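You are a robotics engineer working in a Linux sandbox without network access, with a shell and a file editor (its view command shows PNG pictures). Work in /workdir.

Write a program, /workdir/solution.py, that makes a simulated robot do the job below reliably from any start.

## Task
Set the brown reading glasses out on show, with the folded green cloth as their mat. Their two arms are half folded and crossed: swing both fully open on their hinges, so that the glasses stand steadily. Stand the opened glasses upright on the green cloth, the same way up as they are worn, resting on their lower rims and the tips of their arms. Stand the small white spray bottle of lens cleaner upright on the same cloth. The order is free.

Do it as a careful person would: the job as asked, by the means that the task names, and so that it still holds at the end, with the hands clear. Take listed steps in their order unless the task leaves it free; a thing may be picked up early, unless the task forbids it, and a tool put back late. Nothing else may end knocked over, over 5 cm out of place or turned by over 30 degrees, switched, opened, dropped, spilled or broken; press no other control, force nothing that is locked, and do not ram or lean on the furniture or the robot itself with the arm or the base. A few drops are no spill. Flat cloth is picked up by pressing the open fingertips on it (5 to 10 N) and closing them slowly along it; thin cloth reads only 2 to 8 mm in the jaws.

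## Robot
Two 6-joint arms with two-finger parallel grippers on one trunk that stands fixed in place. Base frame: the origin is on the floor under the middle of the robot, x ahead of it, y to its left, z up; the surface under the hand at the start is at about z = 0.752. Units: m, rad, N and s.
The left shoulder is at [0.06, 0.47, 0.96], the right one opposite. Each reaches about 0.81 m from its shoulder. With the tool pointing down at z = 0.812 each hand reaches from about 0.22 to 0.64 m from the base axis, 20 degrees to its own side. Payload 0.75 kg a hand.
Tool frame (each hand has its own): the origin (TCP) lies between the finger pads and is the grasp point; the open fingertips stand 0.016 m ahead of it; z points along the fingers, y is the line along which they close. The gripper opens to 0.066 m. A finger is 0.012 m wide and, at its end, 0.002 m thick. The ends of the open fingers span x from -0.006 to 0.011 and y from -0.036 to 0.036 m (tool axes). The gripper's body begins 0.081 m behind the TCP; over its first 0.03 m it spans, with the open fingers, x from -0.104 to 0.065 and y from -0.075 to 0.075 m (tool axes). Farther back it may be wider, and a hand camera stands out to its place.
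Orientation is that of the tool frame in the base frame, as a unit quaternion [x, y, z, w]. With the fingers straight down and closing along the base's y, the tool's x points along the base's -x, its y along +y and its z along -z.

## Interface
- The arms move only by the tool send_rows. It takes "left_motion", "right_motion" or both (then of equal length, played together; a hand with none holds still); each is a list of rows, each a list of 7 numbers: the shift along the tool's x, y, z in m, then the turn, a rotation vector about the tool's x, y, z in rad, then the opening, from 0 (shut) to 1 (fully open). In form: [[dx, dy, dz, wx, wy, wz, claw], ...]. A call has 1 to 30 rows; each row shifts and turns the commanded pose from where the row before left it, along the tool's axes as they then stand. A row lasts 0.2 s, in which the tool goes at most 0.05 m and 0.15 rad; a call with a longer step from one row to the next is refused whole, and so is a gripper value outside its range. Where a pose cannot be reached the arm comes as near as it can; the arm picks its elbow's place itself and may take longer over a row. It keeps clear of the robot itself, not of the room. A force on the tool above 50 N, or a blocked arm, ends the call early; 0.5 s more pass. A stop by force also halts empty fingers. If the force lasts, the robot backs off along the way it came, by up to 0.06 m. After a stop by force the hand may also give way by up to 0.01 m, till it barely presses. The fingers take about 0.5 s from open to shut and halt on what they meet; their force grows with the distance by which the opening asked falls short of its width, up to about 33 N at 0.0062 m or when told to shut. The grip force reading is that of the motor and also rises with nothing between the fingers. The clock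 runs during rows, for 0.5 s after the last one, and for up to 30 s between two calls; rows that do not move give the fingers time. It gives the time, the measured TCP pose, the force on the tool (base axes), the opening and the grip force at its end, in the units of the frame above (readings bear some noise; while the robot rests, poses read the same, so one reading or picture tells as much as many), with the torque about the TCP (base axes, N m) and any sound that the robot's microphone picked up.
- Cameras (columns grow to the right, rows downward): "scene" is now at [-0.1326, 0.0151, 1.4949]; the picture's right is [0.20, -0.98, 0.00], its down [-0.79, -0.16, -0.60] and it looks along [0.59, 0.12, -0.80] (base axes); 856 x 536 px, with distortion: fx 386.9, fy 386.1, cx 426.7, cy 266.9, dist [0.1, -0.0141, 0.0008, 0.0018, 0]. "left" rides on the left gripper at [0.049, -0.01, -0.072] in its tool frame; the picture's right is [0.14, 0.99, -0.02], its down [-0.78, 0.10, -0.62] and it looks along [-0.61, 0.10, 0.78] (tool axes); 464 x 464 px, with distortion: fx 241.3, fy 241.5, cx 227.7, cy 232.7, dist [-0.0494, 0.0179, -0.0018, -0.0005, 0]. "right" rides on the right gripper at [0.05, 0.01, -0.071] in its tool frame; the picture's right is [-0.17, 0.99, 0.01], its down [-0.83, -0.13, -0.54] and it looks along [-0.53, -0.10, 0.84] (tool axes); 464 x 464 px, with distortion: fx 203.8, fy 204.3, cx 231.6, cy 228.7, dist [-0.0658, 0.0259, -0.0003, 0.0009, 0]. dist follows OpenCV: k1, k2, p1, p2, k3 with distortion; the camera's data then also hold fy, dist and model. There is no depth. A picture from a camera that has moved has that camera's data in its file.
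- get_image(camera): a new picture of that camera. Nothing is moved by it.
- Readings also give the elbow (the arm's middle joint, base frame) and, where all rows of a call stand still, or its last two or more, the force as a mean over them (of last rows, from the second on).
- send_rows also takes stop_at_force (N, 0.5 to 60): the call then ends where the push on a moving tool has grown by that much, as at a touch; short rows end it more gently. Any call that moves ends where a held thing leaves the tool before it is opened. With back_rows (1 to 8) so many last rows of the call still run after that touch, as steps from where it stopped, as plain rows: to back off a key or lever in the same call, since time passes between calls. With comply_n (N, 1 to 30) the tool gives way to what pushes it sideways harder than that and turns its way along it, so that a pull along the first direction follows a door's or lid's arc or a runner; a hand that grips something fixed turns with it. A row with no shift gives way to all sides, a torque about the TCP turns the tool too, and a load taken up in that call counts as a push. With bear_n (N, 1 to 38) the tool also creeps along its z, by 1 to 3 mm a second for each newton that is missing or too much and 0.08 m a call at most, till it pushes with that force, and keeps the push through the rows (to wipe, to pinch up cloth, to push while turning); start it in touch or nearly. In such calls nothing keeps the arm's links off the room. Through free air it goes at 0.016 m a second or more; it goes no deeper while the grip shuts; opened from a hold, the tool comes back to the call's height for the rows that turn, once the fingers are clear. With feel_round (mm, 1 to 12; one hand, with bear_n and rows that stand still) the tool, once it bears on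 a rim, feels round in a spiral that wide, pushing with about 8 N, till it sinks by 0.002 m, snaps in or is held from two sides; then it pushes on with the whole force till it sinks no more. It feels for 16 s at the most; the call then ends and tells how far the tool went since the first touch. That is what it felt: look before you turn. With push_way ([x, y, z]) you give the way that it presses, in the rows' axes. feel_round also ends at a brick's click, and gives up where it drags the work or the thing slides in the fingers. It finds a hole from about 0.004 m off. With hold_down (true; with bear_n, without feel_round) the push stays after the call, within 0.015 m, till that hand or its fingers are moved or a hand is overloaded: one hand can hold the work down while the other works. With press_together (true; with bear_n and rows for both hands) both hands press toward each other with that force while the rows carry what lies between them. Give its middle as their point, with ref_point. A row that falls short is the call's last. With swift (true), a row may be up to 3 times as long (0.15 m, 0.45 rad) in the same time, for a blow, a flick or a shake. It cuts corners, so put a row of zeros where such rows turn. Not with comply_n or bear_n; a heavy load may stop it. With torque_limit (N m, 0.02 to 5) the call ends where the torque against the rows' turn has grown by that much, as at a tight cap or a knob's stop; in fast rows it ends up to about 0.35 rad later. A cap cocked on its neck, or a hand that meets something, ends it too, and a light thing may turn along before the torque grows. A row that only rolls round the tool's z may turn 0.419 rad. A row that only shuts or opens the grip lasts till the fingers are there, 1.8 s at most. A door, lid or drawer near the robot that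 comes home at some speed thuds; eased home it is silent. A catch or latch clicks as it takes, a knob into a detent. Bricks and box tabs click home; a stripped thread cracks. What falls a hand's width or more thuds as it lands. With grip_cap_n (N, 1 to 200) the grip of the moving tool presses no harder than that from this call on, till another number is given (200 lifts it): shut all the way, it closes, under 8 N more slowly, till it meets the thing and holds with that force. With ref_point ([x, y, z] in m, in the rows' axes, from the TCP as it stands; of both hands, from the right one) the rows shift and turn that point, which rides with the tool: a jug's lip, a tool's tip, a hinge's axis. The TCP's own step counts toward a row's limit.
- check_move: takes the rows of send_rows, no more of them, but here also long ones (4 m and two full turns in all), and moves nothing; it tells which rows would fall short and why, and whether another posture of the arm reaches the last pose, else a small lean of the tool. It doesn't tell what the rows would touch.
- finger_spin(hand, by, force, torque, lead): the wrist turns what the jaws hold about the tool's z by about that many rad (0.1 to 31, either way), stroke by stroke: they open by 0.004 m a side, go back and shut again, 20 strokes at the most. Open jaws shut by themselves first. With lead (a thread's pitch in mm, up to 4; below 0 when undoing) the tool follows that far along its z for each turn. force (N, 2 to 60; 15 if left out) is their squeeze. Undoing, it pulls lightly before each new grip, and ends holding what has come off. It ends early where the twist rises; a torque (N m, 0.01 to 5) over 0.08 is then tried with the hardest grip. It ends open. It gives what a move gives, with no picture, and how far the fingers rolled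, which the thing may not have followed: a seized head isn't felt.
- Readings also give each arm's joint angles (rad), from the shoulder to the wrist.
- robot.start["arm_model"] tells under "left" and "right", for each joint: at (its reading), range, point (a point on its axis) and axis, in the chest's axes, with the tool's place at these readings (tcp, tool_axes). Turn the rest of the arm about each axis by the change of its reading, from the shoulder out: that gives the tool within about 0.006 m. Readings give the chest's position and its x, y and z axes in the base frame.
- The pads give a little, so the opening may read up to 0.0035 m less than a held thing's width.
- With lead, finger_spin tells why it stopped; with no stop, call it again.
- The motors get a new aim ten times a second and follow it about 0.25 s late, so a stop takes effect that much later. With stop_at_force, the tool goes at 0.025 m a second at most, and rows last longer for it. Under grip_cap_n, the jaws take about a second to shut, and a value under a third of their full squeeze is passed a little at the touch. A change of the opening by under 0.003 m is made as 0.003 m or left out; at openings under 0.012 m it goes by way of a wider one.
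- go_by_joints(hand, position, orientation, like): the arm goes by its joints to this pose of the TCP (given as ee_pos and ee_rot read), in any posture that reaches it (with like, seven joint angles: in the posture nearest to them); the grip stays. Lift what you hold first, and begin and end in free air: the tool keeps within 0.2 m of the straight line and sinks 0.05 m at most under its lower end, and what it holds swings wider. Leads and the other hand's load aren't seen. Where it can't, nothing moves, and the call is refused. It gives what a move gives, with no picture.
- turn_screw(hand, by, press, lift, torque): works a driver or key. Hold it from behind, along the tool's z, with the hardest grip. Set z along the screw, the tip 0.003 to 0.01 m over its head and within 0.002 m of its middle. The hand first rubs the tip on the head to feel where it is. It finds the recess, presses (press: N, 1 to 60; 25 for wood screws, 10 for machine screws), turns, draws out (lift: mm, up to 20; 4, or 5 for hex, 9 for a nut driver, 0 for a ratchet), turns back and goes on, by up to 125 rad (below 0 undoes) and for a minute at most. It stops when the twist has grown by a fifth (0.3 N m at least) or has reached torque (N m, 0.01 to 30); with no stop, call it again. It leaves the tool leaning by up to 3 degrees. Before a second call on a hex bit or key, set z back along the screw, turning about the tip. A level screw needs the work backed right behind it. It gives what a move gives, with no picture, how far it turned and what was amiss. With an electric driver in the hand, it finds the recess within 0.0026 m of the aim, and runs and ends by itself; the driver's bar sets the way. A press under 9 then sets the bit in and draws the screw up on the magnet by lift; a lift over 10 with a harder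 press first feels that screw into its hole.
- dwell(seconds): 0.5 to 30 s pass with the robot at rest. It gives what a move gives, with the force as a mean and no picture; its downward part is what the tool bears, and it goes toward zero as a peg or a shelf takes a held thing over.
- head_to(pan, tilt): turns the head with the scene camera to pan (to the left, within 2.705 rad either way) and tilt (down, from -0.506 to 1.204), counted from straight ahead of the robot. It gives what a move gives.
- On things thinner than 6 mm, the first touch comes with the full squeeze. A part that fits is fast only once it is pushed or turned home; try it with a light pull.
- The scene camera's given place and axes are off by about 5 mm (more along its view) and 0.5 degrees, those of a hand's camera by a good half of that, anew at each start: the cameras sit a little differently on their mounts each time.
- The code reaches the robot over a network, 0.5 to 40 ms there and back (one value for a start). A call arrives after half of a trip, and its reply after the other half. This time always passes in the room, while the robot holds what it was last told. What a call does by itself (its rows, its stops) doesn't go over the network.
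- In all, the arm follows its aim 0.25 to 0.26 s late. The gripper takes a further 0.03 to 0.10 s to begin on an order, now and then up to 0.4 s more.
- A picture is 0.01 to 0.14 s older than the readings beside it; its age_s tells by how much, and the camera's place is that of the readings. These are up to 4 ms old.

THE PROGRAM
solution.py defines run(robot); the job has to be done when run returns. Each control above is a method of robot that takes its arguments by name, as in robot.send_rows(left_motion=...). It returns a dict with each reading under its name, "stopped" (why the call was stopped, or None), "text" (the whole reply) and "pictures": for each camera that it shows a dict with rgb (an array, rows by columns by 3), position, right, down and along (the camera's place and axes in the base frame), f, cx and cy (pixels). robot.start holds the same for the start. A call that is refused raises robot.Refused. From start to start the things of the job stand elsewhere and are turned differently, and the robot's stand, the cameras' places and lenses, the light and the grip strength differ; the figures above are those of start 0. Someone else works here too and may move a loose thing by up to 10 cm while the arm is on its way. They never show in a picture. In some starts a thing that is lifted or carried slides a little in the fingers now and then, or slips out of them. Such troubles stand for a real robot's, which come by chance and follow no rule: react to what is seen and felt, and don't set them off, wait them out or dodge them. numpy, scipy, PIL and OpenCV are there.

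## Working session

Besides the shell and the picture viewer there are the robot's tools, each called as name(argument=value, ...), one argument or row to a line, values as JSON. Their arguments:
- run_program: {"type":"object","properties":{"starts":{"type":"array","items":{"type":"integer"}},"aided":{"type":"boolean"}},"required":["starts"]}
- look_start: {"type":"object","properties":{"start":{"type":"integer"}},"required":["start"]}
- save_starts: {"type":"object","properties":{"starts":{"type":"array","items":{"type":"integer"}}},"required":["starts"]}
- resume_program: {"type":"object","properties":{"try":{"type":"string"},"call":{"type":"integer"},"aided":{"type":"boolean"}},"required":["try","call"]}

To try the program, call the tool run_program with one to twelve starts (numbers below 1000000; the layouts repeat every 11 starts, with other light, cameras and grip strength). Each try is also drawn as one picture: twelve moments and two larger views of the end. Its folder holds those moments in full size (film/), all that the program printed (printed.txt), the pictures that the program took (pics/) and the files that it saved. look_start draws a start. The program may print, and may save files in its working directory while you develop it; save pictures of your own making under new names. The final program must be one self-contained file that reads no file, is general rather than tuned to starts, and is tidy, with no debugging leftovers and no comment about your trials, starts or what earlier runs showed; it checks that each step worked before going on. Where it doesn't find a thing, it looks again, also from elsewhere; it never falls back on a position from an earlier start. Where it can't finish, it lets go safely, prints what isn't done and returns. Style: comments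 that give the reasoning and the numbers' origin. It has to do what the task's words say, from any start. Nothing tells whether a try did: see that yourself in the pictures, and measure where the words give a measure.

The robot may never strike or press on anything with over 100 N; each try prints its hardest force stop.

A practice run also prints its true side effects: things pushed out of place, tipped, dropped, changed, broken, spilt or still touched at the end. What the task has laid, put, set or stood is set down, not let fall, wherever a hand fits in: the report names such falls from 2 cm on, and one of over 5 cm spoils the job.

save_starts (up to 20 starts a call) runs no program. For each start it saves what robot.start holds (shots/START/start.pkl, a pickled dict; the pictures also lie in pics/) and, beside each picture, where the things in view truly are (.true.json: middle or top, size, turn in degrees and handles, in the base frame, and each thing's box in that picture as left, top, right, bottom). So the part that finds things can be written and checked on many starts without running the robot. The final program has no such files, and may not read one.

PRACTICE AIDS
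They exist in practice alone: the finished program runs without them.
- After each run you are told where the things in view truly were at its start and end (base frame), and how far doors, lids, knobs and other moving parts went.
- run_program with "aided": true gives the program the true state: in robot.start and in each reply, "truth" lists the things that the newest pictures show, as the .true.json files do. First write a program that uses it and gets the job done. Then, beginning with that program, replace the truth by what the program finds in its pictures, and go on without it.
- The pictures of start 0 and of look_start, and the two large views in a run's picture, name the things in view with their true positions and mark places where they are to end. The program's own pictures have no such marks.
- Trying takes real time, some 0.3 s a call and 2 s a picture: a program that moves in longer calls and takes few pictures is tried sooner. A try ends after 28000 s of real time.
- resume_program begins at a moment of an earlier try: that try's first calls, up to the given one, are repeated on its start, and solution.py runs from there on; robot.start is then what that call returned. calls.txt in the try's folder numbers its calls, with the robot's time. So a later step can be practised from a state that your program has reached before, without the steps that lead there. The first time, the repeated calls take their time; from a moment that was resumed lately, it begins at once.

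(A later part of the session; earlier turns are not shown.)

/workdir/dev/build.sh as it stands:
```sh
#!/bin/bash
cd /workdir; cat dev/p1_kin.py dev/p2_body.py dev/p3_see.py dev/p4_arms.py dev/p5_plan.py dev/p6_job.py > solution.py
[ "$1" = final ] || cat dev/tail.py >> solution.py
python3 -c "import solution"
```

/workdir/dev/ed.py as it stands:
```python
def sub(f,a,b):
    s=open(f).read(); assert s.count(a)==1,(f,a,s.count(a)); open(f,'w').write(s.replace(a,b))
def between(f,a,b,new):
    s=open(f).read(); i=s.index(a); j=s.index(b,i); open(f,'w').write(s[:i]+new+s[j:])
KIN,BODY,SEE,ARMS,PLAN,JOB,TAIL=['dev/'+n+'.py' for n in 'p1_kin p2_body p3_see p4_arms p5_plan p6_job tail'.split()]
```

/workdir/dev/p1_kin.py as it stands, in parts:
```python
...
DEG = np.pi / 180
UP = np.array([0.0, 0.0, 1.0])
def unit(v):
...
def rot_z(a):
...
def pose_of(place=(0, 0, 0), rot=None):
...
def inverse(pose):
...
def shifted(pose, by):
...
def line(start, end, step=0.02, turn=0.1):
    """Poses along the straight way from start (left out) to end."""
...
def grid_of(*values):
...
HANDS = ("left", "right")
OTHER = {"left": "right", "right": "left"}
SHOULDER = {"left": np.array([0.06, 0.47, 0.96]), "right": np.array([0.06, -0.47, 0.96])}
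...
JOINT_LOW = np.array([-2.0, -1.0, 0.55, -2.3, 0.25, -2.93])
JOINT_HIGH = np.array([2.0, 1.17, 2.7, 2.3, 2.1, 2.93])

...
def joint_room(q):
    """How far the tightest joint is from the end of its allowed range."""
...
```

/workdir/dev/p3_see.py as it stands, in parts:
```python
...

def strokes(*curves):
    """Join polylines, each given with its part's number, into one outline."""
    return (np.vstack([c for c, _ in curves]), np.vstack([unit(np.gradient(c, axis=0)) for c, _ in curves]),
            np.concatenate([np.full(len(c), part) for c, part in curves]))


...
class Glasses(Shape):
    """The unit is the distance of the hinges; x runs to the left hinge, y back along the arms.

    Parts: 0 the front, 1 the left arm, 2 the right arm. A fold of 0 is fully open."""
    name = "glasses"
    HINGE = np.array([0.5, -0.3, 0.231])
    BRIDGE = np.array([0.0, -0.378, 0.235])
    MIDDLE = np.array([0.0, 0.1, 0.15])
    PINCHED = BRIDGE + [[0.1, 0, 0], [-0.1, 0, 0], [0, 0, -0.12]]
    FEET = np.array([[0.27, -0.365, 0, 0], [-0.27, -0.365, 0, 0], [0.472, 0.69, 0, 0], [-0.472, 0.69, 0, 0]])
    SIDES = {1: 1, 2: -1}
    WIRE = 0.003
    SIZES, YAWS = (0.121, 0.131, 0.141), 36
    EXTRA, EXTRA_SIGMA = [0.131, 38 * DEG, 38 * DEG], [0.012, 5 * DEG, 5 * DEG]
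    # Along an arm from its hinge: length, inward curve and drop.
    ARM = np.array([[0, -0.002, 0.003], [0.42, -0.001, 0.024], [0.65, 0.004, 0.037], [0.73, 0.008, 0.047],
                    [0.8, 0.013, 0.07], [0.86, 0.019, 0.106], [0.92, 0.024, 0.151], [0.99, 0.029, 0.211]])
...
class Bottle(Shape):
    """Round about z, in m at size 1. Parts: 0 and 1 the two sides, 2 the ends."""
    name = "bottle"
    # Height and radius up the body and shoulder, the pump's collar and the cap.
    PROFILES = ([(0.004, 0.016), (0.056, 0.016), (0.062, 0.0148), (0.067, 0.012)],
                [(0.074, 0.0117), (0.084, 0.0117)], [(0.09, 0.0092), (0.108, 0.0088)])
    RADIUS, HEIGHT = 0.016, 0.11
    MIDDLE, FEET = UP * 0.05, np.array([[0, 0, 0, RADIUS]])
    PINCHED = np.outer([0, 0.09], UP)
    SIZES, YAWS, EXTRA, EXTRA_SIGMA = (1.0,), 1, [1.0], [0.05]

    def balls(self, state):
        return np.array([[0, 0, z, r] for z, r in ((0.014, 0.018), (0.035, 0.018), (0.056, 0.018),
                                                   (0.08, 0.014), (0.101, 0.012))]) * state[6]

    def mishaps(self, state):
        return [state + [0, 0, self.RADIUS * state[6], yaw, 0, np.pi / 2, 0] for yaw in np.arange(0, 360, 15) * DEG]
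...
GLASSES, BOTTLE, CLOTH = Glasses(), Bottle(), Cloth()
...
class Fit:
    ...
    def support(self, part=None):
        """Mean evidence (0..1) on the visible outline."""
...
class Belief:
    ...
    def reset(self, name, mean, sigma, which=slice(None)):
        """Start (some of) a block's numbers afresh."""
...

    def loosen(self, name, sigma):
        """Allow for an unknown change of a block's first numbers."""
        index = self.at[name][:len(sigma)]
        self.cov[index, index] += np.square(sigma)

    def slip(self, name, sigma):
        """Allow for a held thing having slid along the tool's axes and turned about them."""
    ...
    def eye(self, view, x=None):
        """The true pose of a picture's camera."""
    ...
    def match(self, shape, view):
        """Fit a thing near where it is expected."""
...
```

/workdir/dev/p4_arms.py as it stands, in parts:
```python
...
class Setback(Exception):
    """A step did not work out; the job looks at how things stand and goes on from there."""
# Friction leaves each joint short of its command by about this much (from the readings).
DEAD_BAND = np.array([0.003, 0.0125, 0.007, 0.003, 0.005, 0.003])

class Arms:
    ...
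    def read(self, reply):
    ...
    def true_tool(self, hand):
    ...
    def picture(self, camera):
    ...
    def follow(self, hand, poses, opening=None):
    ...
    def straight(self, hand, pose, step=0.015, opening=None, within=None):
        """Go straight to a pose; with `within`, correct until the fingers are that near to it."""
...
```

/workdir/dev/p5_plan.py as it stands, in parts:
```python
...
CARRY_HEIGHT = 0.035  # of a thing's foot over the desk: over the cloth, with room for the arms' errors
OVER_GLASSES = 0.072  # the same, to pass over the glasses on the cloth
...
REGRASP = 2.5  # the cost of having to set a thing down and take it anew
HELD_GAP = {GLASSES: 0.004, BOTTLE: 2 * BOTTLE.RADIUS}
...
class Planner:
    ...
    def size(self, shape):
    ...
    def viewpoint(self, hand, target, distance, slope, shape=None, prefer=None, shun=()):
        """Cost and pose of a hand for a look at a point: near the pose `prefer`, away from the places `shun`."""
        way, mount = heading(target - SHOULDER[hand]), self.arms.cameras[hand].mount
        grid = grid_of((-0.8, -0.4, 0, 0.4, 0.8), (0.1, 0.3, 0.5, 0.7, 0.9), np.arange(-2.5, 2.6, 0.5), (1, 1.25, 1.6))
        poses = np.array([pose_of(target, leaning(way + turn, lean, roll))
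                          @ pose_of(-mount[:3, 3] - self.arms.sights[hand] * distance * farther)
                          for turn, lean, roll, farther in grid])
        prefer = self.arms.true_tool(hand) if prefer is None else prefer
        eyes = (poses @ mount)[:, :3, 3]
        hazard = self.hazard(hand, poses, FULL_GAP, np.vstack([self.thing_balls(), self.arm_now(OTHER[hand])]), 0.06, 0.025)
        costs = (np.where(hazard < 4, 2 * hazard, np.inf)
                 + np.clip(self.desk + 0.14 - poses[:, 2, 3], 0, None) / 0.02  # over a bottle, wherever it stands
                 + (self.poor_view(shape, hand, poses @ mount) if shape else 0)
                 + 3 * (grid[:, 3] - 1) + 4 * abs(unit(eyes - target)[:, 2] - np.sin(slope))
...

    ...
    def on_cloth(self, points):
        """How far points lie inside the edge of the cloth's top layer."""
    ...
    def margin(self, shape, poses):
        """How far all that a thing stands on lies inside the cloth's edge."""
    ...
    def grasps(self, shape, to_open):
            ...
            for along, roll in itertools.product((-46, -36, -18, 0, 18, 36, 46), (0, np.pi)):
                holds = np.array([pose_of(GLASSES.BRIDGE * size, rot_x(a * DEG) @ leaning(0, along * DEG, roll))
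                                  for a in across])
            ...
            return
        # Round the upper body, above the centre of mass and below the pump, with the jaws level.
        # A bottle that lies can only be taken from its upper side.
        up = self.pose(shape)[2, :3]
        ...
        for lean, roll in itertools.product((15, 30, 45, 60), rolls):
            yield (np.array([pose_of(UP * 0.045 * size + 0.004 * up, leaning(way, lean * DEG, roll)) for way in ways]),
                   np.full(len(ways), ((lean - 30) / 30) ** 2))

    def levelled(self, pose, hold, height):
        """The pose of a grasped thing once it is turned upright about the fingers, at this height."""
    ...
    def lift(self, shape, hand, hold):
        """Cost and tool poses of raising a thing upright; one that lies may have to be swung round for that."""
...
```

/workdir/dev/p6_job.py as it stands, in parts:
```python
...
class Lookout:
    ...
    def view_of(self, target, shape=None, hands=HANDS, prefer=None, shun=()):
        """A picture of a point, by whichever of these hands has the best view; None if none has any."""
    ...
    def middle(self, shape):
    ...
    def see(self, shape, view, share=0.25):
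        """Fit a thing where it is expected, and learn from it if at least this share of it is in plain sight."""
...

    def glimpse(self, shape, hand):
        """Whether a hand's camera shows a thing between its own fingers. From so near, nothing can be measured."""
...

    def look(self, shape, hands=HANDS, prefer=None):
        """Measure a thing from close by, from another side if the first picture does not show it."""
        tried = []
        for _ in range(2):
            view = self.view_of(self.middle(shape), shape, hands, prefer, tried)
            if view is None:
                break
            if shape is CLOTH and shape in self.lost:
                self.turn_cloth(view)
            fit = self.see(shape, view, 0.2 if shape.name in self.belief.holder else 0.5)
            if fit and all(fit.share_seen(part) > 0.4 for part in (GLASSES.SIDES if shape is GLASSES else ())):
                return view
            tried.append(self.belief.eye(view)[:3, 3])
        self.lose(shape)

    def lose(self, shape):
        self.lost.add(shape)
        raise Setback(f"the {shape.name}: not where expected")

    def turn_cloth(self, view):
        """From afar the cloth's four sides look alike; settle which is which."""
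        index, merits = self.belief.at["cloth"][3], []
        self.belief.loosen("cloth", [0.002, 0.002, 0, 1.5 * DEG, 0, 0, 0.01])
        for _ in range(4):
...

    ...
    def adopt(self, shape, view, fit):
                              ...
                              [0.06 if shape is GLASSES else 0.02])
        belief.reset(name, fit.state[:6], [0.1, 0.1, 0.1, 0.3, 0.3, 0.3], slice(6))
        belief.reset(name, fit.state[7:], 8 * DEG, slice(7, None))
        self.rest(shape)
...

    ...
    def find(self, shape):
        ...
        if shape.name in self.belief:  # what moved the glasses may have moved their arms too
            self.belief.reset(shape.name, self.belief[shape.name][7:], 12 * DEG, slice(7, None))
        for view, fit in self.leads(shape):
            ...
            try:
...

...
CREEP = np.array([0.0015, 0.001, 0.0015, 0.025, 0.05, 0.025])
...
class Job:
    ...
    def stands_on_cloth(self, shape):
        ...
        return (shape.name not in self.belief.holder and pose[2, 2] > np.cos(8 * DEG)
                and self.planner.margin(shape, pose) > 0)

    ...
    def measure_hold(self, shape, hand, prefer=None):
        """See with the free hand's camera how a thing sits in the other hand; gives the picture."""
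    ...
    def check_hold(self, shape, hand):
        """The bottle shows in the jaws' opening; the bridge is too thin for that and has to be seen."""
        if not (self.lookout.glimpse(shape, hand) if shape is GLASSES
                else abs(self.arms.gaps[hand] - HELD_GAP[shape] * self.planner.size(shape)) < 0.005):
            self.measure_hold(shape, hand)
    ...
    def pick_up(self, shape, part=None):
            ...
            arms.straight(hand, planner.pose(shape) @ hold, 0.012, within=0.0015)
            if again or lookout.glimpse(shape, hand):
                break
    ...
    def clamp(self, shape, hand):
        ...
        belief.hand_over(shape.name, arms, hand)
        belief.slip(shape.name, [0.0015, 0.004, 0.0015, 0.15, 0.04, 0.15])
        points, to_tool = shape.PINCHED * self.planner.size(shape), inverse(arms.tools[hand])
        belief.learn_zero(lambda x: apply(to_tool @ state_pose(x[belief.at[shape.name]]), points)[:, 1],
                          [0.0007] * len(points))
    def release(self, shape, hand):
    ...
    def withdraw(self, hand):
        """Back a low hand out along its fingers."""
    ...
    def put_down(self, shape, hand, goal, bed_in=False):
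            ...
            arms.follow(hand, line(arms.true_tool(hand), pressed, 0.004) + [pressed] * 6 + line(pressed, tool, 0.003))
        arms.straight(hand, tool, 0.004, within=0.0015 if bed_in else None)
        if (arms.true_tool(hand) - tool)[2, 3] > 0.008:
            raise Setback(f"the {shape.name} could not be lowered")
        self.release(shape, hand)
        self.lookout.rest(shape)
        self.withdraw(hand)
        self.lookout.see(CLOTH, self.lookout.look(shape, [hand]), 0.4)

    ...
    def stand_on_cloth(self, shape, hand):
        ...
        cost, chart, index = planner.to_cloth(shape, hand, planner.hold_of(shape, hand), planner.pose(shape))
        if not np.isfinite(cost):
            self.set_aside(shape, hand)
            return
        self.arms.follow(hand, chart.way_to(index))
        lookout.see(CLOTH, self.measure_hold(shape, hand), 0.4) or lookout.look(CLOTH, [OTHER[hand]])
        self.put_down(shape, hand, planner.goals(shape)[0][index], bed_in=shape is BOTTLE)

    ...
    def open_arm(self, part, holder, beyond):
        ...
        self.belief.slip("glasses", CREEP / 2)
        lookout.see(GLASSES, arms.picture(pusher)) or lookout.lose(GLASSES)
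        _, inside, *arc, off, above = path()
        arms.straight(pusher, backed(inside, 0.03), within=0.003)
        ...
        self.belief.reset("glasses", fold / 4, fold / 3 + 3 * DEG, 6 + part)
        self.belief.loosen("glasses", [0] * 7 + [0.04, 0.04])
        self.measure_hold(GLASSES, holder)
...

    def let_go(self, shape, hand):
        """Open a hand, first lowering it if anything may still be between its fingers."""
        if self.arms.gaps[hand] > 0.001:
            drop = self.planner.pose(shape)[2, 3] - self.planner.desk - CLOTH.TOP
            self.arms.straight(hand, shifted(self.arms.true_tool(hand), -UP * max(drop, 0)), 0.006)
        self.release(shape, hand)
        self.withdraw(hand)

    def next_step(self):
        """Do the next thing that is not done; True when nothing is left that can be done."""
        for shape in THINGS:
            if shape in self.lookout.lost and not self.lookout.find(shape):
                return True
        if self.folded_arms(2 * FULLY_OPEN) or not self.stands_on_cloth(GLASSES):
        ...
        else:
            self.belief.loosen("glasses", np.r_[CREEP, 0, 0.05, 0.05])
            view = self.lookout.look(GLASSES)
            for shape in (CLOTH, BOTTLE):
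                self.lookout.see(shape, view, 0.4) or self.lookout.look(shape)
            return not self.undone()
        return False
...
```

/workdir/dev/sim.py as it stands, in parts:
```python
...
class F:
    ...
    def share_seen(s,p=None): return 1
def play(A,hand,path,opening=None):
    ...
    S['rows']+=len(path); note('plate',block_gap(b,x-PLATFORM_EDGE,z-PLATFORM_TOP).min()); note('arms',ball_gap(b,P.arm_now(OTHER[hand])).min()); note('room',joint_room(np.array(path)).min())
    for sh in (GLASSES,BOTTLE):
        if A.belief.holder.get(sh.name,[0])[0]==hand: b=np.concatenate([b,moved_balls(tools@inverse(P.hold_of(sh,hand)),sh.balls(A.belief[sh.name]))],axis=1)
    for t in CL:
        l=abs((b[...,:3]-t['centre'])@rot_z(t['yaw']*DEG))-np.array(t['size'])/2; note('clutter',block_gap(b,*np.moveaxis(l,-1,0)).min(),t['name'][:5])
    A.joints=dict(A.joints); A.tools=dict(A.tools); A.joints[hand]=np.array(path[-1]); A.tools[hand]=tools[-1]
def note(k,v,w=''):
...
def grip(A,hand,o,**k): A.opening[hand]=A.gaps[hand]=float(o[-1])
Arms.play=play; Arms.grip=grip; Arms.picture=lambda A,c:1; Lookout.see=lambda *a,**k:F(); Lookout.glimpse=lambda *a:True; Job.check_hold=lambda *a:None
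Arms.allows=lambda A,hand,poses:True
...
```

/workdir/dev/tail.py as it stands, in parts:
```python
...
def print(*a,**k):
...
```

```bash
cd /workdir && python - <<'E'
exec(open('dev/ed.py').read())
sub(ARMS,"DEAD_BAND = np.array([0.003, 0.0125, 0.007, 0.003, 0.005, 0.003])","DEAD_BAND = np.array([0.0025, 0.019, 0.007, 0.003, 0.003, 0.003])")
sub(KIN,"[2.0, 1.17, 2.7,","[2.0, 1.19, 2.7,")
sub(SEE,'''    def loosen(self, name, sigma):
        """Allow for an unknown change of a block's first numbers."""
        index = self.at[name][:len(sigma)]
        self.cov[index, index] += np.square(sigma)
''','''    def loosen(self, name, sigma, which=POSE):
        """Allow for an unknown change of some of a block's numbers."""
        index = self.at[name][which]
        self.cov[index, index] += np.square(sigma)
''')
sub(SEE,'''def strokes(*curves):''','''POSE, SIZE, FOLDS = slice(6), 6, slice(7, None)


def strokes(*curves):''')
sub(JOB,'''self.belief.loosen("cloth", [0.002, 0.002, 0, 1.5 * DEG, 0, 0, 0.01])''','''self.belief.loosen("cloth", [0.002, 0.002, 1.5 * DEG, 0.01], [0, 1, 3, SIZE])''')
sub(JOB,'''self.belief.loosen("glasses", [0] * 7 + [0.04, 0.04])''','''self.belief.loosen("glasses", 3 * DEG, FOLDS)''')
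sub(JOB,'''self.belief.loosen("glasses", np.r_[CREEP, 0, 0.05, 0.05])''','''self.belief.loosen("glasses", CREEP)
            self.belief.loosen("glasses", 3 * DEG, FOLDS)''')
sub(JOB,'''        belief.reset(name, fit.state[:6], [0.1, 0.1, 0.1, 0.3, 0.3, 0.3], slice(6))
        belief.reset(name, fit.state[7:], 8 * DEG, slice(7, None))''','''        belief.reset(name, fit.state[POSE], [0.1, 0.1, 0.1, 0.3, 0.3, 0.3], POSE)
        belief.reset(name, fit.state[FOLDS], 8 * DEG, FOLDS)''')
sub(JOB,'''self.belief.reset(shape.name, self.belief[shape.name][7:], 12 * DEG, slice(7, None))''','''self.belief.loosen(shape.name, 12 * DEG, FOLDS)''')
sub(JOB,'''        belief.slip(shape.name, [0.0015, 0.004, 0.0015, 0.15, 0.04, 0.15])
''','''        belief.slip(shape.name, [0.0015, 0.004, 0.0015, 0.15, 0.04, 0.15])
        belief.loosen(shape.name, 5 * DEG, FOLDS)  # the tips of the glasses' arms drag on the desk meanwhile
''')
between(JOB,'''    def look(self, shape, hands''','''    def lose(self''','''    def look(self, shape, hands=HANDS, prefer=None):
        """Measure a thing from close by, and again from another side if the picture leaves a doubt."""
        tried, shown = [], None
        for _ in range(2):
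            view = self.view_of(self.middle(shape), shape, hands, prefer, tried)
            if view is None:
                break
            if shape is CLOTH and shape in self.lost:
                self.turn_cloth(view)
            fit = self.see(shape, view, 0.2 if shape.name in self.belief.holder else 0.5)
            if fit:
                shown = view
                if shape is not GLASSES or all(fit.share_seen(part) > 0.4 for part in GLASSES.SIDES):
                    break
            else:
                self.belief.loosen(shape.name, 6 * DEG, FOLDS)
            tried.append(self.belief.eye(view)[:3, 3])
        if shown is None:
            self.lose(shape)
        return shown

''')
sub(PLAN,"(0.1, 0.3, 0.5, 0.7, 0.9), np.arange(-2.5, 2.6, 0.5), (1, 1.25, 1.6))","np.arange(0.1, 1.2, 0.2), np.arange(-2.5, 2.6, 0.5), (1, 1.25, 1.6, 2))")
sub(JOB,'''        lookout.see(GLASSES, arms.picture(pusher)) or lookout.lose(GLASSES)
''','''        view = arms.picture(pusher)
        if not lookout.see(GLASSES, view) and lookout.misses(GLASSES, view):
            lookout.lose(GLASSES)
''')
between(JOB,'''    def glimpse(self''','''    def look(self''','''    def misses(self, shape, view):
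        """Whether a picture lacks a thing that it ought to show. That much can be told even between the fingers."""
        fit = self.belief.match(shape, view)
        return fit.share_seen() > 0.1 and fit.support() < 0.27

''')
sub(JOB,'''        if not (self.lookout.glimpse(shape, hand) if shape is GLASSES
                else abs(self.arms.gaps[hand] - HELD_GAP[shape] * self.planner.size(shape)) < 0.005):''','''        if (self.lookout.misses(shape, self.arms.picture(hand)) if shape is GLASSES
                else abs(self.arms.gaps[hand] - HELD_GAP[shape] * self.planner.size(shape)) > 0.005):''')
sub(JOB,"if again or lookout.glimpse(shape, hand):","if again or not lookout.misses(shape, arms.picture(hand)):")
sub(JOB,'''        if not np.isfinite(cost):
            return False
''','''        if cost > 3 * REGRASP:
            return False
''')
sub(JOB,'''        arms.straight(hand, tool, 0.004, within=0.0015 if bed_in else None)
        if (arms.true_tool(hand) - tool)[2, 3] > 0.008:
            raise Setback(f"the {shape.name} could not be lowered")
''','''        arms.straight(hand, tool, 0.004, within=0.0015 if bed_in else None)
        if (arms.true_tool(hand) - tool)[2, 3] > 0.003:  # friction may have held the hand back
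            arms.follow(hand, [tool, tool])
        # If the hand is still high, then the thing bears on something, unless the arm is at its limit.
        if (arms.true_tool(hand) - tool)[2, 3] > 0.008 and "out of reach" in arms.reply["text"]:
            raise Setback(f"the {shape.name} could not be lowered")
''')
between(JOB,'''    def let_go(self''','''    def next_step''','''    def let_go(self, shape, hand):
        """Open a hand; if anything may still be between its fingers, first lower it to where that would stand."""
        tool = self.arms.true_tool(hand)
        floor = self.planner.desk + (CLOTH.TOP if self.planner.on_cloth(tool[:3, 3]) > -0.06 else 0)
        drop = tool[2, 3] - floor - shape.GRASP[2] * self.planner.size(shape) - 0.002
        try:
            if self.arms.gaps[hand] > 0.001 and drop > 0:
                self.arms.straight(hand, shifted(tool, -UP * drop), 0.006)
        finally:
            self.release(shape, hand)
        self.withdraw(hand)

''')
sub(SEE,'''    BRIDGE = np.array([0.0, -0.378, 0.235])''','''    GRASP = np.array([0.0, -0.378, 0.235])  # the bridge''')
sub(SEE,"PINCHED = BRIDGE +","PINCHED = GRASP +")
sub(SEE,'''    PINCHED = np.outer([0, 0.09], UP)''','''    GRASP = UP * 0.045  # above the centre of mass and below the pump
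    PINCHED = np.outer([0, 0.09], UP)''')
sub(PLAN,"GLASSES.BRIDGE","GLASSES.GRASP")
sub(PLAN,"UP * 0.045 * size + 0.004 * up","BOTTLE.GRASP * size + 0.004 * up")
sub(PLAN,'''        # Round the upper body, above the centre of mass and below the pump, with the jaws level.
        # A bottle that lies can only be taken from its upper side.''','''        # Round the upper body, with the jaws level. A bottle that lies can only be taken from its upper side.''')
sub(JOB,"self.planner.margin(shape, pose) > 0)","self.planner.margin(shape, pose) > -0.003)")
sub(JOB,'''        lookout.see(CLOTH, self.measure_hold(shape, hand), 0.4) or lookout.look(CLOTH, [OTHER[hand]])
''','''        if not lookout.see(CLOTH, self.measure_hold(shape, hand), 0.4):
            lookout.look(CLOTH, [OTHER[hand]])
''')
sub(JOB,'''                self.lookout.see(shape, view, 0.4) or self.lookout.look(shape)
''','''                if not self.lookout.see(shape, view, 0.4):
                    self.lookout.look(shape)
''')
sub('dev/sim.py',"Lookout.glimpse=lambda *a:True","Lookout.misses=lambda *a:False")
sub('dev/sim.py',"    A.joints=dict(A.joints);","    A.reply={'text':''}; A.joints=dict(A.joints);")
E
grep -n "BRIDGE\|glimpse" dev/*.py | head; dev/build.sh; export OMP_NUM_THREADS=1; (python dev/sim.py h0 > /tmp/h0.txt 2>&1 & python dev/sim.py h1 > /tmp/h1.txt 2>&1; wait); cat /tmp/h0.txt /tmp/h1.txt | cut -c1-200
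```

```text
dev/old_p5.py:211:            holds = [pose_of(GLASSES.BRIDGE * size, rot_x(across) @ leaning(0, along, roll)) for along, across, roll in grid]
dev/old_p5.py:318:        under_rims = pose_of([0, -GLASSES.BRIDGE[1] * state[6], 0])
dev/t9.py:13:        h=pose_of(GLASSES.BRIDGE*st[6],rot_x(a*DEG)@leaning(0,along*DEG,roll)); hb=hand_balls(h,0.024)
1 ok Gr o1(0.7) o2(0.5) c(inf) aside Gl c(0.3) Bl c(0.5) | room -41@c(0.5)
14 ok Gr o2(3.2) o1(1.0) c(0.5) Br c(0.9) | room -267@o2(3.2)
5 ok Gl o1(3.7) o2(1.2) c(0.3) Bl c(1.3) | room -354@G
12 ok Gr o2(3.7) o1(0.9) c(inf) aside Gl c(0.3) Bl c(0.9) | room -8@c(0.9)
3 ok Gr o1(1.3) o2(0.7) c(inf) aside Gr c(0.3) Br c(0.5) | clutter 11@Ggame 
17 ok Gl o1(3.0) o2(1.0) c(0.4) Bl c(0.4) | clutter 12@Glens 
```

```bash
cd /workdir && python - <<'E'
exec(open('dev/ed.py').read())
sub('dev/sim.py',"    for sh in (GLASSES,BOTTLE):\n        if A.belief.holder","""    if V and joint_room(np.array(path)).min()<-.001:
        import traceback; print('  ',hand,[f.name for f in traceback.extract_stack()[-5:-1]],np.array(path)[joint_room(np.array(path)).argmin()],joint_room(np.array(path)).argmin(),len(path))
    for sh in (GLASSES,BOTTLE):\n        if A.belief.holder""")
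E
python dev/sim.py v 1 14 5 | cut -c1-200
```

```text
   left ['stand_on_cloth', 'put_down', 'withdraw', 'follow'] [-0.98  1.06  0.51  0.6   2.12 -2.22] 5 6
   left ['put_down', 'look', 'view_of', 'travel'] [-0.98  0.99  0.51  0.6   2.12 -2.22] 0 24
1 ok Gr o1(0.7) o2(0.5) c(inf) aside Gl c(0.3) Bl c(0.5) | room -41@c(0.5)
   right ['set_out_glasses', 'g', 'pick_up', 'follow'] [0.18 1.24 0.28 0.59 1.39 1.89] 1 2
   right ['set_out_glasses', 'g', 'open_arm', 'follow'] [0.18 1.24 0.28 0.59 1.39 1.89] 0 16
14 ok Gr o2(3.2) o1(1.0) c(0.5) Br c(0.9) | room -267@o2(3.2)
   left ['set_out_glasses', 'g', 'pick_up', 'follow'] [-0.6   1.34  0.2  -0.5   1.22  1.  ] 1 2
   left ['set_out_glasses', 'g', 'open_arm', 'follow'] [-0.6   1.34  0.2  -0.5   1.22  1.  ] 0 10
5 ok Gl o1(3.7) o2(1.2) c(0.3) Bl c(1.3) | room -354@G
```

```bash
cd /workdir && python - <<'E'
exec(open('dev/ed.py').read())
between(PLAN,'''    def lift(self''','''    def choose_grasp''','''    def lift(self, shape, hand, hold):
        """Cost and tool poses of raising a thing upright.

        To be within the arm's range, a far one may have to be drawn nearer, and one that lies swung round."""
        pose = self.pose(shape)
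        rise, height, turns = (0.02, CARRY_HEIGHT, [0]) if pose[2, 2] > 0.7 else (0.08, OVER_GLASSES, range(-150, 151, 30))
        raised, upright = shifted(pose @ hold, UP * rise), self.levelled(pose, hold, height)
        inward, choices = unit(SHOULDER[hand] - pose[:3, 3]) * [1, 1, 0], []
        for pull, turn in grid_of((0, 0.03, 0.06, 0.12, 0.18), turns):
            way = line(raised, shifted(upright, inward * pull) @ pose_of(rot=rot_z(turn * DEG)) @ hold)
            strain = self.strain(shape, hand, hold, way @ inverse(hold)).max()
            choices.append((strain + 0.01 * len(way) + 3 * pull, line(pose @ hold, raised) + way))
        return min(choices, key=lambda choice: choice[0])

''')
E
dev/build.sh; python dev/sim.py v 14 5 104 109 | cut -c1-200
```

```text
14 ok Gr o2(3.1) o1(1.0) c(0.5) Br c(0.9) |
5 ok Gl o1(3.5) o2(1.2) c(0.3) Bl c(1.2) |
104 ok Gl o1(3.8) o2(1.2) c(0.3) Bl c(1.2) |
109 ok Gl o1(1.4) o2(0.7) c(0.5) Bl c(1.3) |
```

run_program(
  starts=[100,104,105,109,110,17],
  aided=true,
)

```text
start 100: the program ran to its end; ended at 297 s after 137 calls; force stops 0; side effects: none; picture: runs/022_start100/film.png
truly, at the start (base frame, m): reading glasses left temple middle [0.477, -0.121, 0.814], turned to 34.7 degrees (shut 84.0, open 0.0); reading glasses right temple middle [0.484, -0.152, 0.814], turned to 41.7 degrees (shut 88.0, open 0.0); reading glasses middle [0.555, -0.14, 0.816], turned 90.0 degrees; folded cleaning cloth middle [0.39, 0.196, 0.801]; spray bottle middle [0.594, 0.129, 0.836], turned -115.0 degrees; spray cap middle [0.594, 0.129, 0.895], turned -115.0 degrees; spray pump middle [0.594, 0.129, 0.844], turned -115.0 degrees; cleaner lid middle [0.609, -0.429, 0.889], turned to -0.0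 degrees (shut 0.0, open 98.0); cleaner start button middle [0.546, -0.494, 0.879], slid to -0.0 (shut 0.0, open 0.002); ultrasonic cleaner middle [0.598, -0.43, 0.835], turned -89.0 degrees; lens brush middle [0.659, -0.195, 0.799], turned -18.0 degrees
truly, at the end (base frame, m): reading glasses left temple middle [0.419, 0.127, 0.831], turned to 0.0 degrees (shut 84.0, open 0.0); reading glasses right temple middle [0.403, 0.263, 0.83], turned to 2.0 degrees (shut 88.0, open 0.0); reading glasses middle [0.317, 0.186, 0.828], turned -83.0 degrees; folded cleaning cloth middle [0.391, 0.197, 0.8]; spray bottle middle [0.419, 0.183, 0.847], turned -23.0 degrees; spray button middle [0.418, 0.184, 0.91], slid to -0.0 (shut 0.0, open 0.004); spray cap middle [0.418, 0.184, 0.907], turned -23.0 degrees; spray pump middle [0.419, 0.183, 0.855], turned -23.0 degrees; cleaner start button middle [0.546, -0.494, 0.879], slid to -0.0 (shut 0.0, open 0.002); cleaner lid middle [0.609, -0.429, 0.889], turned to -0.0 degrees (shut 0.0, open 98.0); ultrasonic cleaner middle [0.598, -0.43, 0.835], turned -89.0 degrees
truly, parts that move: reading glasses left temple turns from 84 (shut) to 0 (open) degrees: 34.7 at the start, -0 to 34.7 on the way, 0 at the end; reading glasses right temple turns from 88 (shut) to 0 (open) degrees: 41.7 at the start, -0 to 45.7 on the way, 2 at the end; cleaner lid turns from 0 (shut) to 98 (open) degrees: -0 at the start, -0 to -0 on the way, -0 at the end; cleaner start button slides from 0 (shut) to 2 (open) mm: -0 at the start, -0 to -0 on the way, -0 at the end; thumb stick turns from 0 (shut) to 20 (open) degrees: 0 at the start, 0 to 0 on the way, 0 at the end; blue glasses case lid turns from 0 (shut) to 100 (open) degrees: 100 at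 the start, 100 to 100 on the way, 100 at the end; spray button slides from 0 (shut) to 4 (open) mm: -0 at the start, -0 to -0 on the way, -0 at the end; grey sunglasses right temple turns from 88 (shut) to 0 (open) degrees: 88.4 at the start, 88.4 to 88.4 on the way, 88.4 at the end
Done.
TRUE feet [3 4 7 6] z 16 tilt [-0 2] fold [0.0 2.0] bottle tilt 1 in 55
cpu 32 desk 0.7912 [-0.9 0.5 -0.2 1.4 -0.2 -0.4] [0.9 0.1 0.5 -3.7 1.1 2.4]

start 104: the program ran to its end; ended at 226 s after 105 calls; force stops 0; side effects: none; picture: runs/022_start104/film.png
truly, at the start (base frame, m): reading glasses left temple middle [0.501, 0.019, 0.777], turned to 36.3 degrees (shut 84.0, open 0.0); reading glasses right temple middle [0.507, -0.006, 0.777], turned to 41.8 degrees (shut 88.0, open 0.0); reading glasses middle [0.572, 0.007, 0.778], turned 93.0 degrees; folded cleaning cloth middle [0.348, 0.244, 0.764]; spray bottle middle [0.594, 0.134, 0.797], turned -110.0 degrees; spray cap middle [0.594, 0.134, 0.854], turned -110.0 degrees; spray pump middle [0.594, 0.134, 0.805], turned -110.0 degrees; grey sunglasses middle [0.722, 0.235, 0.772], turned -103.0 degrees; blue glasses case middle [0.716, 0.237, 0.766], turned -102.0 degrees; blue glasses case lid middle [0.767, 0.226, 0.803], turned to 100.0 degrees (shut 0.0, open 100.0)
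truly, at the end (base frame, m): reading glasses left temple middle [0.419, 0.248, 0.791], turned to 1.6 degrees (shut 84.0, open 0.0); reading glasses right temple middle [0.295, 0.276, 0.791], turned to 0.0 degrees (shut 88.0, open 0.0); reading glasses middle [0.339, 0.176, 0.79], turned -12.0 degrees; folded cleaning cloth middle [0.348, 0.244, 0.763]; spray bottle middle [0.344, 0.274, 0.808], turned -102.0 degrees; spray cap middle [0.349, 0.274, 0.865], turned -102.0 degrees; spray pump middle [0.345, 0.274, 0.816], turned -102.0 degrees; cleaner start button middle [0.489, -0.435, 0.838], slid to -0.0 (shut 0.0, open 0.002); cleaner lid middle [0.555, -0.38, 0.847], turned to -0.0 degrees (shut 0.0, open 98.0); refill cap middle [0.507, -0.589, 0.85], turned -58.0 degrees; ultrasonic cleaner middle [0.544, -0.379, 0.797], turned -94.0 degrees; keyboard middle [0.728, -0.462, 1.044], turned -92.0 degrees; refill bottle middle [0.507, -0.589, 0.805], turned -58.0 degrees
truly, parts that move: reading glasses left temple turns from 84 (shut) to 0 (open) degrees: 36.3 at the start, 1.6 to 36.3 on the way, 1.6 at the end; reading glasses right temple turns from 88 (shut) to 0 (open) degrees: 41.8 at the start, -0 to 42.1 on the way, 0 at the end; blue glasses case lid turns from 0 (shut) to 100 (open) degrees: 100 at the start, 100 to 100 on the way, 100 at the end; cleaner start button slides from 0 (shut) to 2 (open) mm: -0 at the start, -0 to -0 on the way, -0 at the end; cleaner lid turns from 0 (shut) to 98 (open) degrees: -0 at the start, -0 to -0 on the way, -0 at the end; spray button slides from 0 (shut) to 4 (open) mm: -0 at the start, -0 to -0 on the way, -0 at the end; grey sunglasses right temple turns from 88 (shut) to 0 (open) degrees: 88.5 at the start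, 88.5 to 88.5 on the way, 88.5 at the end; grey sunglasses left temple turns from 84 (shut) to 0 (open) degrees: 83.5 at the start, 83.5 to 83.5 on the way, 83.5 at the end
Done.
TRUE feet [5 7 9 7] z 16 tilt [0 1] fold [1.6 0.0] bottle tilt 5 in 49
cpu 21 desk 0.7543 [0.5 0.4 -0.4 0.4 1.3 -3.1] [-0.9 -0.6 1.1 3.4 -1.2 4.5]

start 105: the program ran to its end; ended at 269 s after 124 calls; force stops 0; side effects: spray tipped; picture: runs/022_start105/film.png
truly, at the start (base frame, m): reading glasses left temple middle [0.588, 0.387, 0.82], turned to 34.3 degrees (shut 84.0, open 0.0); reading glasses right temple middle [0.62, 0.38, 0.82], turned to 40.0 degrees (shut 88.0, open 0.0); reading glasses middle [0.635, 0.45, 0.821], turned 158.0 degrees; folded cleaning cloth middle [0.394, 0.513, 0.807]; spray bottle middle [0.634, 0.621, 0.842], turned -101.0 degrees; cleaner start button middle [0.569, -0.021, 0.886], slid to -0.0 (shut 0.0, open 0.002); cleaner lid middle [0.633, 0.046, 0.896], turned to -0.0 degrees (shut 0.0, open 98.0); ultrasonic cleaner middle [0.621, 0.045, 0.842], turned -88.0 degrees; refill bottle middle [0.573, -0.198, 0.854], turned -104.0 degrees; spray cap middle [0.634, 0.621, 0.903], turned -101.0 degrees; spray pump middle [0.634, 0.621, 0.851], turned -101.0 degrees; lens brush middle [0.655, 0.324, 0.805], turned -44.0 degrees
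truly, at the end (base frame, m): reading glasses left temple middle [0.34, 0.561, 0.835], turned to 0.0 degrees (shut 84.0, open 0.0); reading glasses right temple middle [0.401, 0.439, 0.835], turned to 0.0 degrees (shut 88.0, open 0.0); reading glasses middle [0.453, 0.542, 0.837], turned 117.0 degrees; folded cleaning cloth middle [0.395, 0.513, 0.806]; spray bottle middle [0.266, 0.39, 0.813], turned -121.0 degrees; spray pump middle [0.259, 0.394, 0.813], turned -121.0 degrees; spray cap middle [0.215, 0.422, 0.813], turned -121.0 degrees; spray button middle [0.212, 0.423, 0.813], slid to -0.0 (shut 0.0, open 0.004); refill cap middle [0.573, -0.198, 0.904], turned -104.0 degrees; funnel middle [0.587, -0.385, 0.825], turned -88.0 degrees; measuring jug middle [0.625, -0.566, 0.874], turned -88.0 degrees; refill cap middle [0.688, -0.371, 0.903], turned -78.0 degrees; refill bottle middle [0.573, -0.198, 0.854], turned -104.0 degrees; lens brush middle [0.655, 0.324, 0.805], turned -44.0 degrees; empty refill bottle middle [0.688, -0.371, 0.852], turned -78.0 degrees
truly, parts that move: reading glasses left temple turns from 84 (shut) to 0 (open) degrees: 34.3 at the start, -0 to 34.3 on the way, 0 at the end; reading glasses right temple turns from 88 (shut) to 0 (open) degrees: 40 at the start, -0 to 40.2 on the way, 0 at the end; cleaner start button slides from 0 (shut) to 2 (open) mm: -0 at the start, -0 to -0 on the way, -0 at the end; cleaner lid turns from 0 (shut) to 98 (open) degrees: -0 at the start, -0 to -0 on the way, -0 at the end; lower controller button slides from 0 (shut) to 2 (open) mm: -0 at the start, -0 to -0 on the way, -0 at the end; thumb stick turns from 0 (shut) to 20 (open) degrees: 0 at the start, 0 to 0 on the way, 0 at the end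; upper controller button slides from 0 (shut) to 2 (open) mm: -0 at the start, -0 to -0 on the way, -0 at the end; blue glasses case lid turns from 0 (shut) to 100 (open) degrees: 100 at the start, 100 to 100 on the way, 100 at the end
@113 Setback: the bottle: not where expected
@122 Setback: no hand reaches the bottle
@122 Setback: no hand reaches the bottle
@122 Setback: no hand reaches the bottle
@122 Setback: no hand reaches the bottle
Not done: the bottle does not stand on the cloth
TRUE feet [13 14 4 5] z 18 tilt [0 -0] fold [0.0 0.0] bottle tilt 90 in -87
cpu 36 desk 0.7985 [-1.1 -0.0 -0.6 4.4 -0.3 -1.5] [-0.3 -0.2 -0.1 1.9 -2.1 -0.3]

start 109: the program ran to its end; ended at 235 s after 110 calls; force stops 0; side effects: none; picture: runs/022_start109/film.png
truly, at the start (base frame, m): reading glasses left temple middle [0.536, 0.04, 0.715], turned to 35.6 degrees (shut 84.0, open 0.0); reading glasses right temple middle [0.525, 0.064, 0.715], turned to 41.4 degrees (shut 88.0, open 0.0); reading glasses middle [0.465, 0.04, 0.716], turned -77.0 degrees; folded cleaning cloth middle [0.261, 0.277, 0.702]; spray bottle middle [0.501, 0.154, 0.733], turned -91.0 degrees; refill cap middle [0.601, -0.676, 0.783], turned -75.0 degrees; funnel middle [0.493, -0.698, 0.717], turned -42.0 degrees; refill cap middle [0.5, -0.527, 0.784], turned -112.0 degrees; empty refill bottle middle [0.601, -0.676, 0.74], turned -75.0 degrees; measuring jug middle [0.554, -0.848, 0.76], turned -85.0 degrees; refill bottle middle [0.5, -0.527, 0.741], turned -112.0 degrees; ultrasonic cleaner plug middle [0.724, -0.671, 0.767], turned -85.0 degrees; spray cap middle [0.501, 0.154, 0.786], turned -91.0 degrees; ultrasonic cleaner cord middle [0.628, -0.565,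 0.701]; spray pump middle [0.501, 0.154, 0.74], turned -91.0 degrees; cleaner start button middle [0.483, -0.378, 0.771], slid to -0.0 (shut 0.0, open 0.001)
truly, at the end (base frame, m): reading glasses left temple middle [0.222, 0.329, 0.728], turned to -0.0 degrees (shut 84.0, open 0.0); reading glasses right temple middle [0.264, 0.211, 0.727], turned to -0.0 degrees (shut 88.0, open 0.0); reading glasses middle [0.323, 0.299, 0.727], turned 110.0 degrees; folded cleaning cloth middle [0.262, 0.277, 0.701]; spray bottle middle [0.261, 0.28, 0.743], turned -156.0 degrees; spray button middle [0.261, 0.283, 0.798], slid to -0.0 (shut 0.0, open 0.004); spray cap middle [0.261, 0.282, 0.795], turned -156.0 degrees; spray pump middle [0.261, 0.28, 0.75], turned -156.0 degrees; cleaner start button middle [0.483, -0.378, 0.771], slid to -0.0 (shut 0.0, open 0.001); refill cap middle [0.5, -0.527, 0.784], turned -112.0 degrees; cleaner lid middle [0.536, -0.318, 0.78], turned to -0.0 degrees (shut 0.0, open 98.0); refill bottle middle [0.5, -0.527, 0.741], turned -112.0 degrees; keyboard middle [0.736, -0.387, 0.961], turned -92.0 degrees; ultrasonic cleaner middle [0.525, -0.319, 0.733], turned -85.0 degrees
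truly, parts that move: reading glasses left temple turns from 84 (shut) to 0 (open) degrees: 35.6 at the start, -0 to 35.6 on the way, -0 at the end; reading glasses right temple turns from 88 (shut) to 0 (open) degrees: 41.4 at the start, -0 to 41.5 on the way, -0 at the end; cleaner start button slides from 0 (shut) to 1 (open) mm: -0 at the start, -0 to -0 on the way, -0 at the end; cleaner lid turns from 0 (shut) to 98 (open) degrees: -0 at the start, -0 to -0 on the way, -0 at the end; blue glasses case lid turns from 0 (shut) to 100 (open) degrees: 100 at the start, 100 to 100 on the way, 100 at the end; spray button slides from 0 (shut) to 4 (open) mm: -0 at the start, -0 to -0 on the way, -0 at the end; volume up button slides from 0 (shut) to 1 (open) mm: -0 at the start, -0 to -0 on the way, -0 at the end; speaker power button slides from 0 (shut) to 1 (open) mm: -0 at the start, -0 to -0 on the way, -0 at the end
Done.
TRUE feet [3 3 3 2] z 14 tilt [-0 1] fold [-0.0 -0.0] bottle tilt 3 in 63
cpu 24 desk 0.6908 [0.5 -0.0 0.1 -1.0 -1.2 4.4] [0.2 0.2 -0.6 -0.2 -0.3 1.7]

start 110: the program ran to its end; ended at 371 s after 160 calls; force stops 0; side effects: none; picture: runs/022_start110/film.png
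truly, at the start (base frame, m): reading glasses left temple middle [0.478, -0.091, 0.773], turned to 36.2 degrees (shut 84.0, open 0.0); reading glasses right temple middle [0.496, -0.108, 0.774], turned to 41.9 degrees (shut 88.0, open 0.0); reading glasses middle [0.54, -0.067, 0.774], turned 124.0 degrees; folded cleaning cloth middle [0.316, 0.162, 0.762]; spray bottle middle [0.553, 0.088, 0.795], turned -130.0 degrees; spray cap middle [0.553, 0.088, 0.852], turned -130.0 degrees; spray pump middle [0.553, 0.088, 0.803], turned -130.0 degrees; cleaner lid middle [0.488, -0.447, 0.846], turned to -0.0 degrees (shut 0.0, open 98.0); lens brush middle [0.556, -0.31, 0.76], turned -38.0 degrees; cleaner start button middle [0.421, -0.501, 0.836], slid to -0.0 (shut 0.0, open 0.002); ultrasonic cleaner middle [0.477, -0.446, 0.795], turned -95.0 degrees; thumb stick middle [0.669, -0.18, 0.806], turned to 0.0 degrees (shut 0.0, open 20.0); game controller middle [0.664, -0.224, 0.778], turned -29.0 degrees
truly, at the end (base frame, m): reading glasses left temple middle [0.356, 0.215, 0.788], turned to -0.0 degrees (shut 84.0, open 0.0); reading glasses right temple middle [0.261, 0.146, 0.789], turned to 0.0 degrees (shut 88.0, open 0.0); reading glasses middle [0.355, 0.116, 0.787], turned 36.0 degrees; folded cleaning cloth middle [0.317, 0.161, 0.761]; spray bottle middle [0.316, 0.177, 0.806], turned -89.0 degrees; cleaner start button middle [0.421, -0.501, 0.836], slid to -0.0 (shut 0.0, open 0.002); cleaner lid middle [0.488, -0.447, 0.846], turned to -0.0 degrees (shut 0.0, open 98.0); spray button middle [0.316, 0.177, 0.866], slid to -0.0 (shut 0.0, open 0.004); spray cap middle [0.316, 0.177, 0.863], turned -89.0 degrees; spray pump middle [0.316,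 0.177, 0.814], turned -89.0 degrees; keyboard middle [0.669, -0.489, 1.042], turned -99.0 degrees; ultrasonic cleaner middle [0.477, -0.446, 0.795], turned -95.0 degrees; refill cap middle [0.405, -0.66, 0.853], turned -105.0 degrees; refill bottle middle [0.405, -0.66, 0.806], turned -105.0 degrees; lens brush middle [0.556, -0.31, 0.76], turned -38.0 degrees; monitor power button middle [0.776, -0.367, 1.127], slid to -0.0 (shut 0.0, open 0.002)
truly, parts that move: reading glasses left temple turns from 84 (shut) to 0 (open) degrees: 36.2 at the start, -0 to 36.2 on the way, -0 at the end; reading glasses right temple turns from 88 (shut) to 0 (open) degrees: 41.9 at the start, -0 to 42.3 on the way, 0 at the end; cleaner lid turns from 0 (shut) to 98 (open) degrees: -0 at the start, -0 to -0 on the way, -0 at the end; cleaner start button slides from 0 (shut) to 2 (open) mm: -0 at the start, -0 to -0 on the way, -0 at the end; thumb stick turns from 0 (shut) to 20 (open) degrees: 0 at the start, 0 to 0 on the way, 0 at the end; monitor power button slides from 0 (shut) to 2 (open) mm: -0 at the start, -0 to -0 on the way, -0 at the end; blue glasses case lid turns from 0 (shut) to 100 (open) degrees: 100 at the start, 100 to 100 on the way, 100 at the end; lower controller button slides from 0 (shut) to 2 (open) mm: -0 at the start, -0 to -0 on the way, -0 at the end
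@40 Setback: the right hand fell short of its aim
Done.
TRUE feet [13 15 13 12] z 18 tilt [0 2] fold [-0.0 0.0] bottle tilt 0 in 65
cpu 58 desk 0.7547 [-0.1 -0.5 0.7 0.1 -1.5 0.6] [0.2 0.1 -0.1 -1.7 0.5 -1.2]

start 17: the program ran to its end; ended at 242 s after 109 calls; force stops 0; side effects: none; picture: runs/022_start17/film.png
truly, at the start (base frame, m): reading glasses left temple middle [0.589, 0.388, 0.82], turned to 35.0 degrees (shut 84.0, open 0.0); reading glasses right temple middle [0.619, 0.381, 0.82], turned to 40.8 degrees (shut 88.0, open 0.0); reading glasses middle [0.635, 0.45, 0.821], turned 158.0 degrees; folded cleaning cloth middle [0.394, 0.513, 0.807]; spray bottle middle [0.634, 0.621, 0.842], turned -101.0 degrees; cleaner start button middle [0.569, -0.021, 0.886], slid to -0.0 (shut 0.0, open 0.002); cleaner lid middle [0.633, 0.046, 0.896], turned to -0.0 degrees (shut 0.0, open 98.0); ultrasonic cleaner middle [0.621, 0.045, 0.842], turned -88.0 degrees; refill cap middle [0.573, -0.198, 0.904], turned -104.0 degrees; refill bottle middle [0.573, -0.198, 0.854], turned -104.0 degrees; spray cap middle [0.634, 0.621, 0.903], turned -101.0 degrees; spray pump middle [0.634, 0.621, 0.851], turned -101.0 degrees; lens brush middle [0.655, 0.324, 0.805], turned -44.0 degrees
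truly, at the end (base frame, m): reading glasses left temple middle [0.34, 0.569, 0.835], turned to 1.6 degrees (shut 84.0, open 0.0); reading glasses right temple middle [0.399, 0.45, 0.836], turned to -0.0 degrees (shut 88.0, open 0.0); reading glasses middle [0.452, 0.551, 0.836], turned 116.0 degrees; folded cleaning cloth middle [0.394, 0.513, 0.806]; spray bottle middle [0.379, 0.514, 0.854], turned -92.0 degrees; spray button middle [0.379, 0.514, 0.917], slid to -0.0 (shut 0.0, open 0.004); spray cap middle [0.379, 0.514, 0.914], turned -92.0 degrees; spray pump middle [0.379, 0.514, 0.862], turned -92.0 degrees; refill cap middle [0.573, -0.198, 0.904], turned -104.0 degrees; funnel middle [0.587, -0.385, 0.825], turned -88.0 degrees; measuring jug middle [0.625, -0.566, 0.874], turned -88.0 degrees; refill cap middle [0.688, -0.371, 0.903], turned -78.0 degrees; refill bottle middle [0.573, -0.198, 0.854], turned -104.0 degrees; empty refill bottle middle [0.688, -0.371, 0.852], turned -78.0 degrees; lens brush middle [0.655, 0.324, 0.805], turned -44.0 degrees
truly, parts that move: reading glasses left temple turns from 84 (shut) to 0 (open) degrees: 35 at the start, 1.6 to 35 on the way, 1.6 at the end; reading glasses right temple turns from 88 (shut) to 0 (open) degrees: 40.8 at the start, -0 to 40.9 on the way, -0 at the end; cleaner start button slides from 0 (shut) to 2 (open) mm: -0 at the start, -0 to -0 on the way, -0 at the end; cleaner lid turns from 0 (shut) to 98 (open) degrees: -0 at the start, -0 to -0 on the way, -0 at the end; thumb stick turns from 0 (shut) to 20 (open) degrees: 0 at the start, 0 to 0 on the way, 0 at the end; lower controller button slides from 0 (shut) to 2 (open) mm: -0 at the start, -0 to -0 on the way, -0 at the end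; blue glasses case lid turns from 0 (shut) to 100 (open) degrees: 100 at the start, 100 to 100 on the way, 100 at the end; speaker power button slides from 0 (shut) to 1 (open) mm: -0 at the start, -0 to -0 on the way, -0 at the end
Done.
TRUE feet [8 10 10 8] z 17 tilt [0 0] fold [1.6 -0.0] bottle tilt 0 in 71
cpu 26 desk 0.7998 [-1.2 -0.0 -0.5 4.2 -0.3 -1.6] [-0.3 -0.3 -0.1 2.0 -2.0 -0.8]
```

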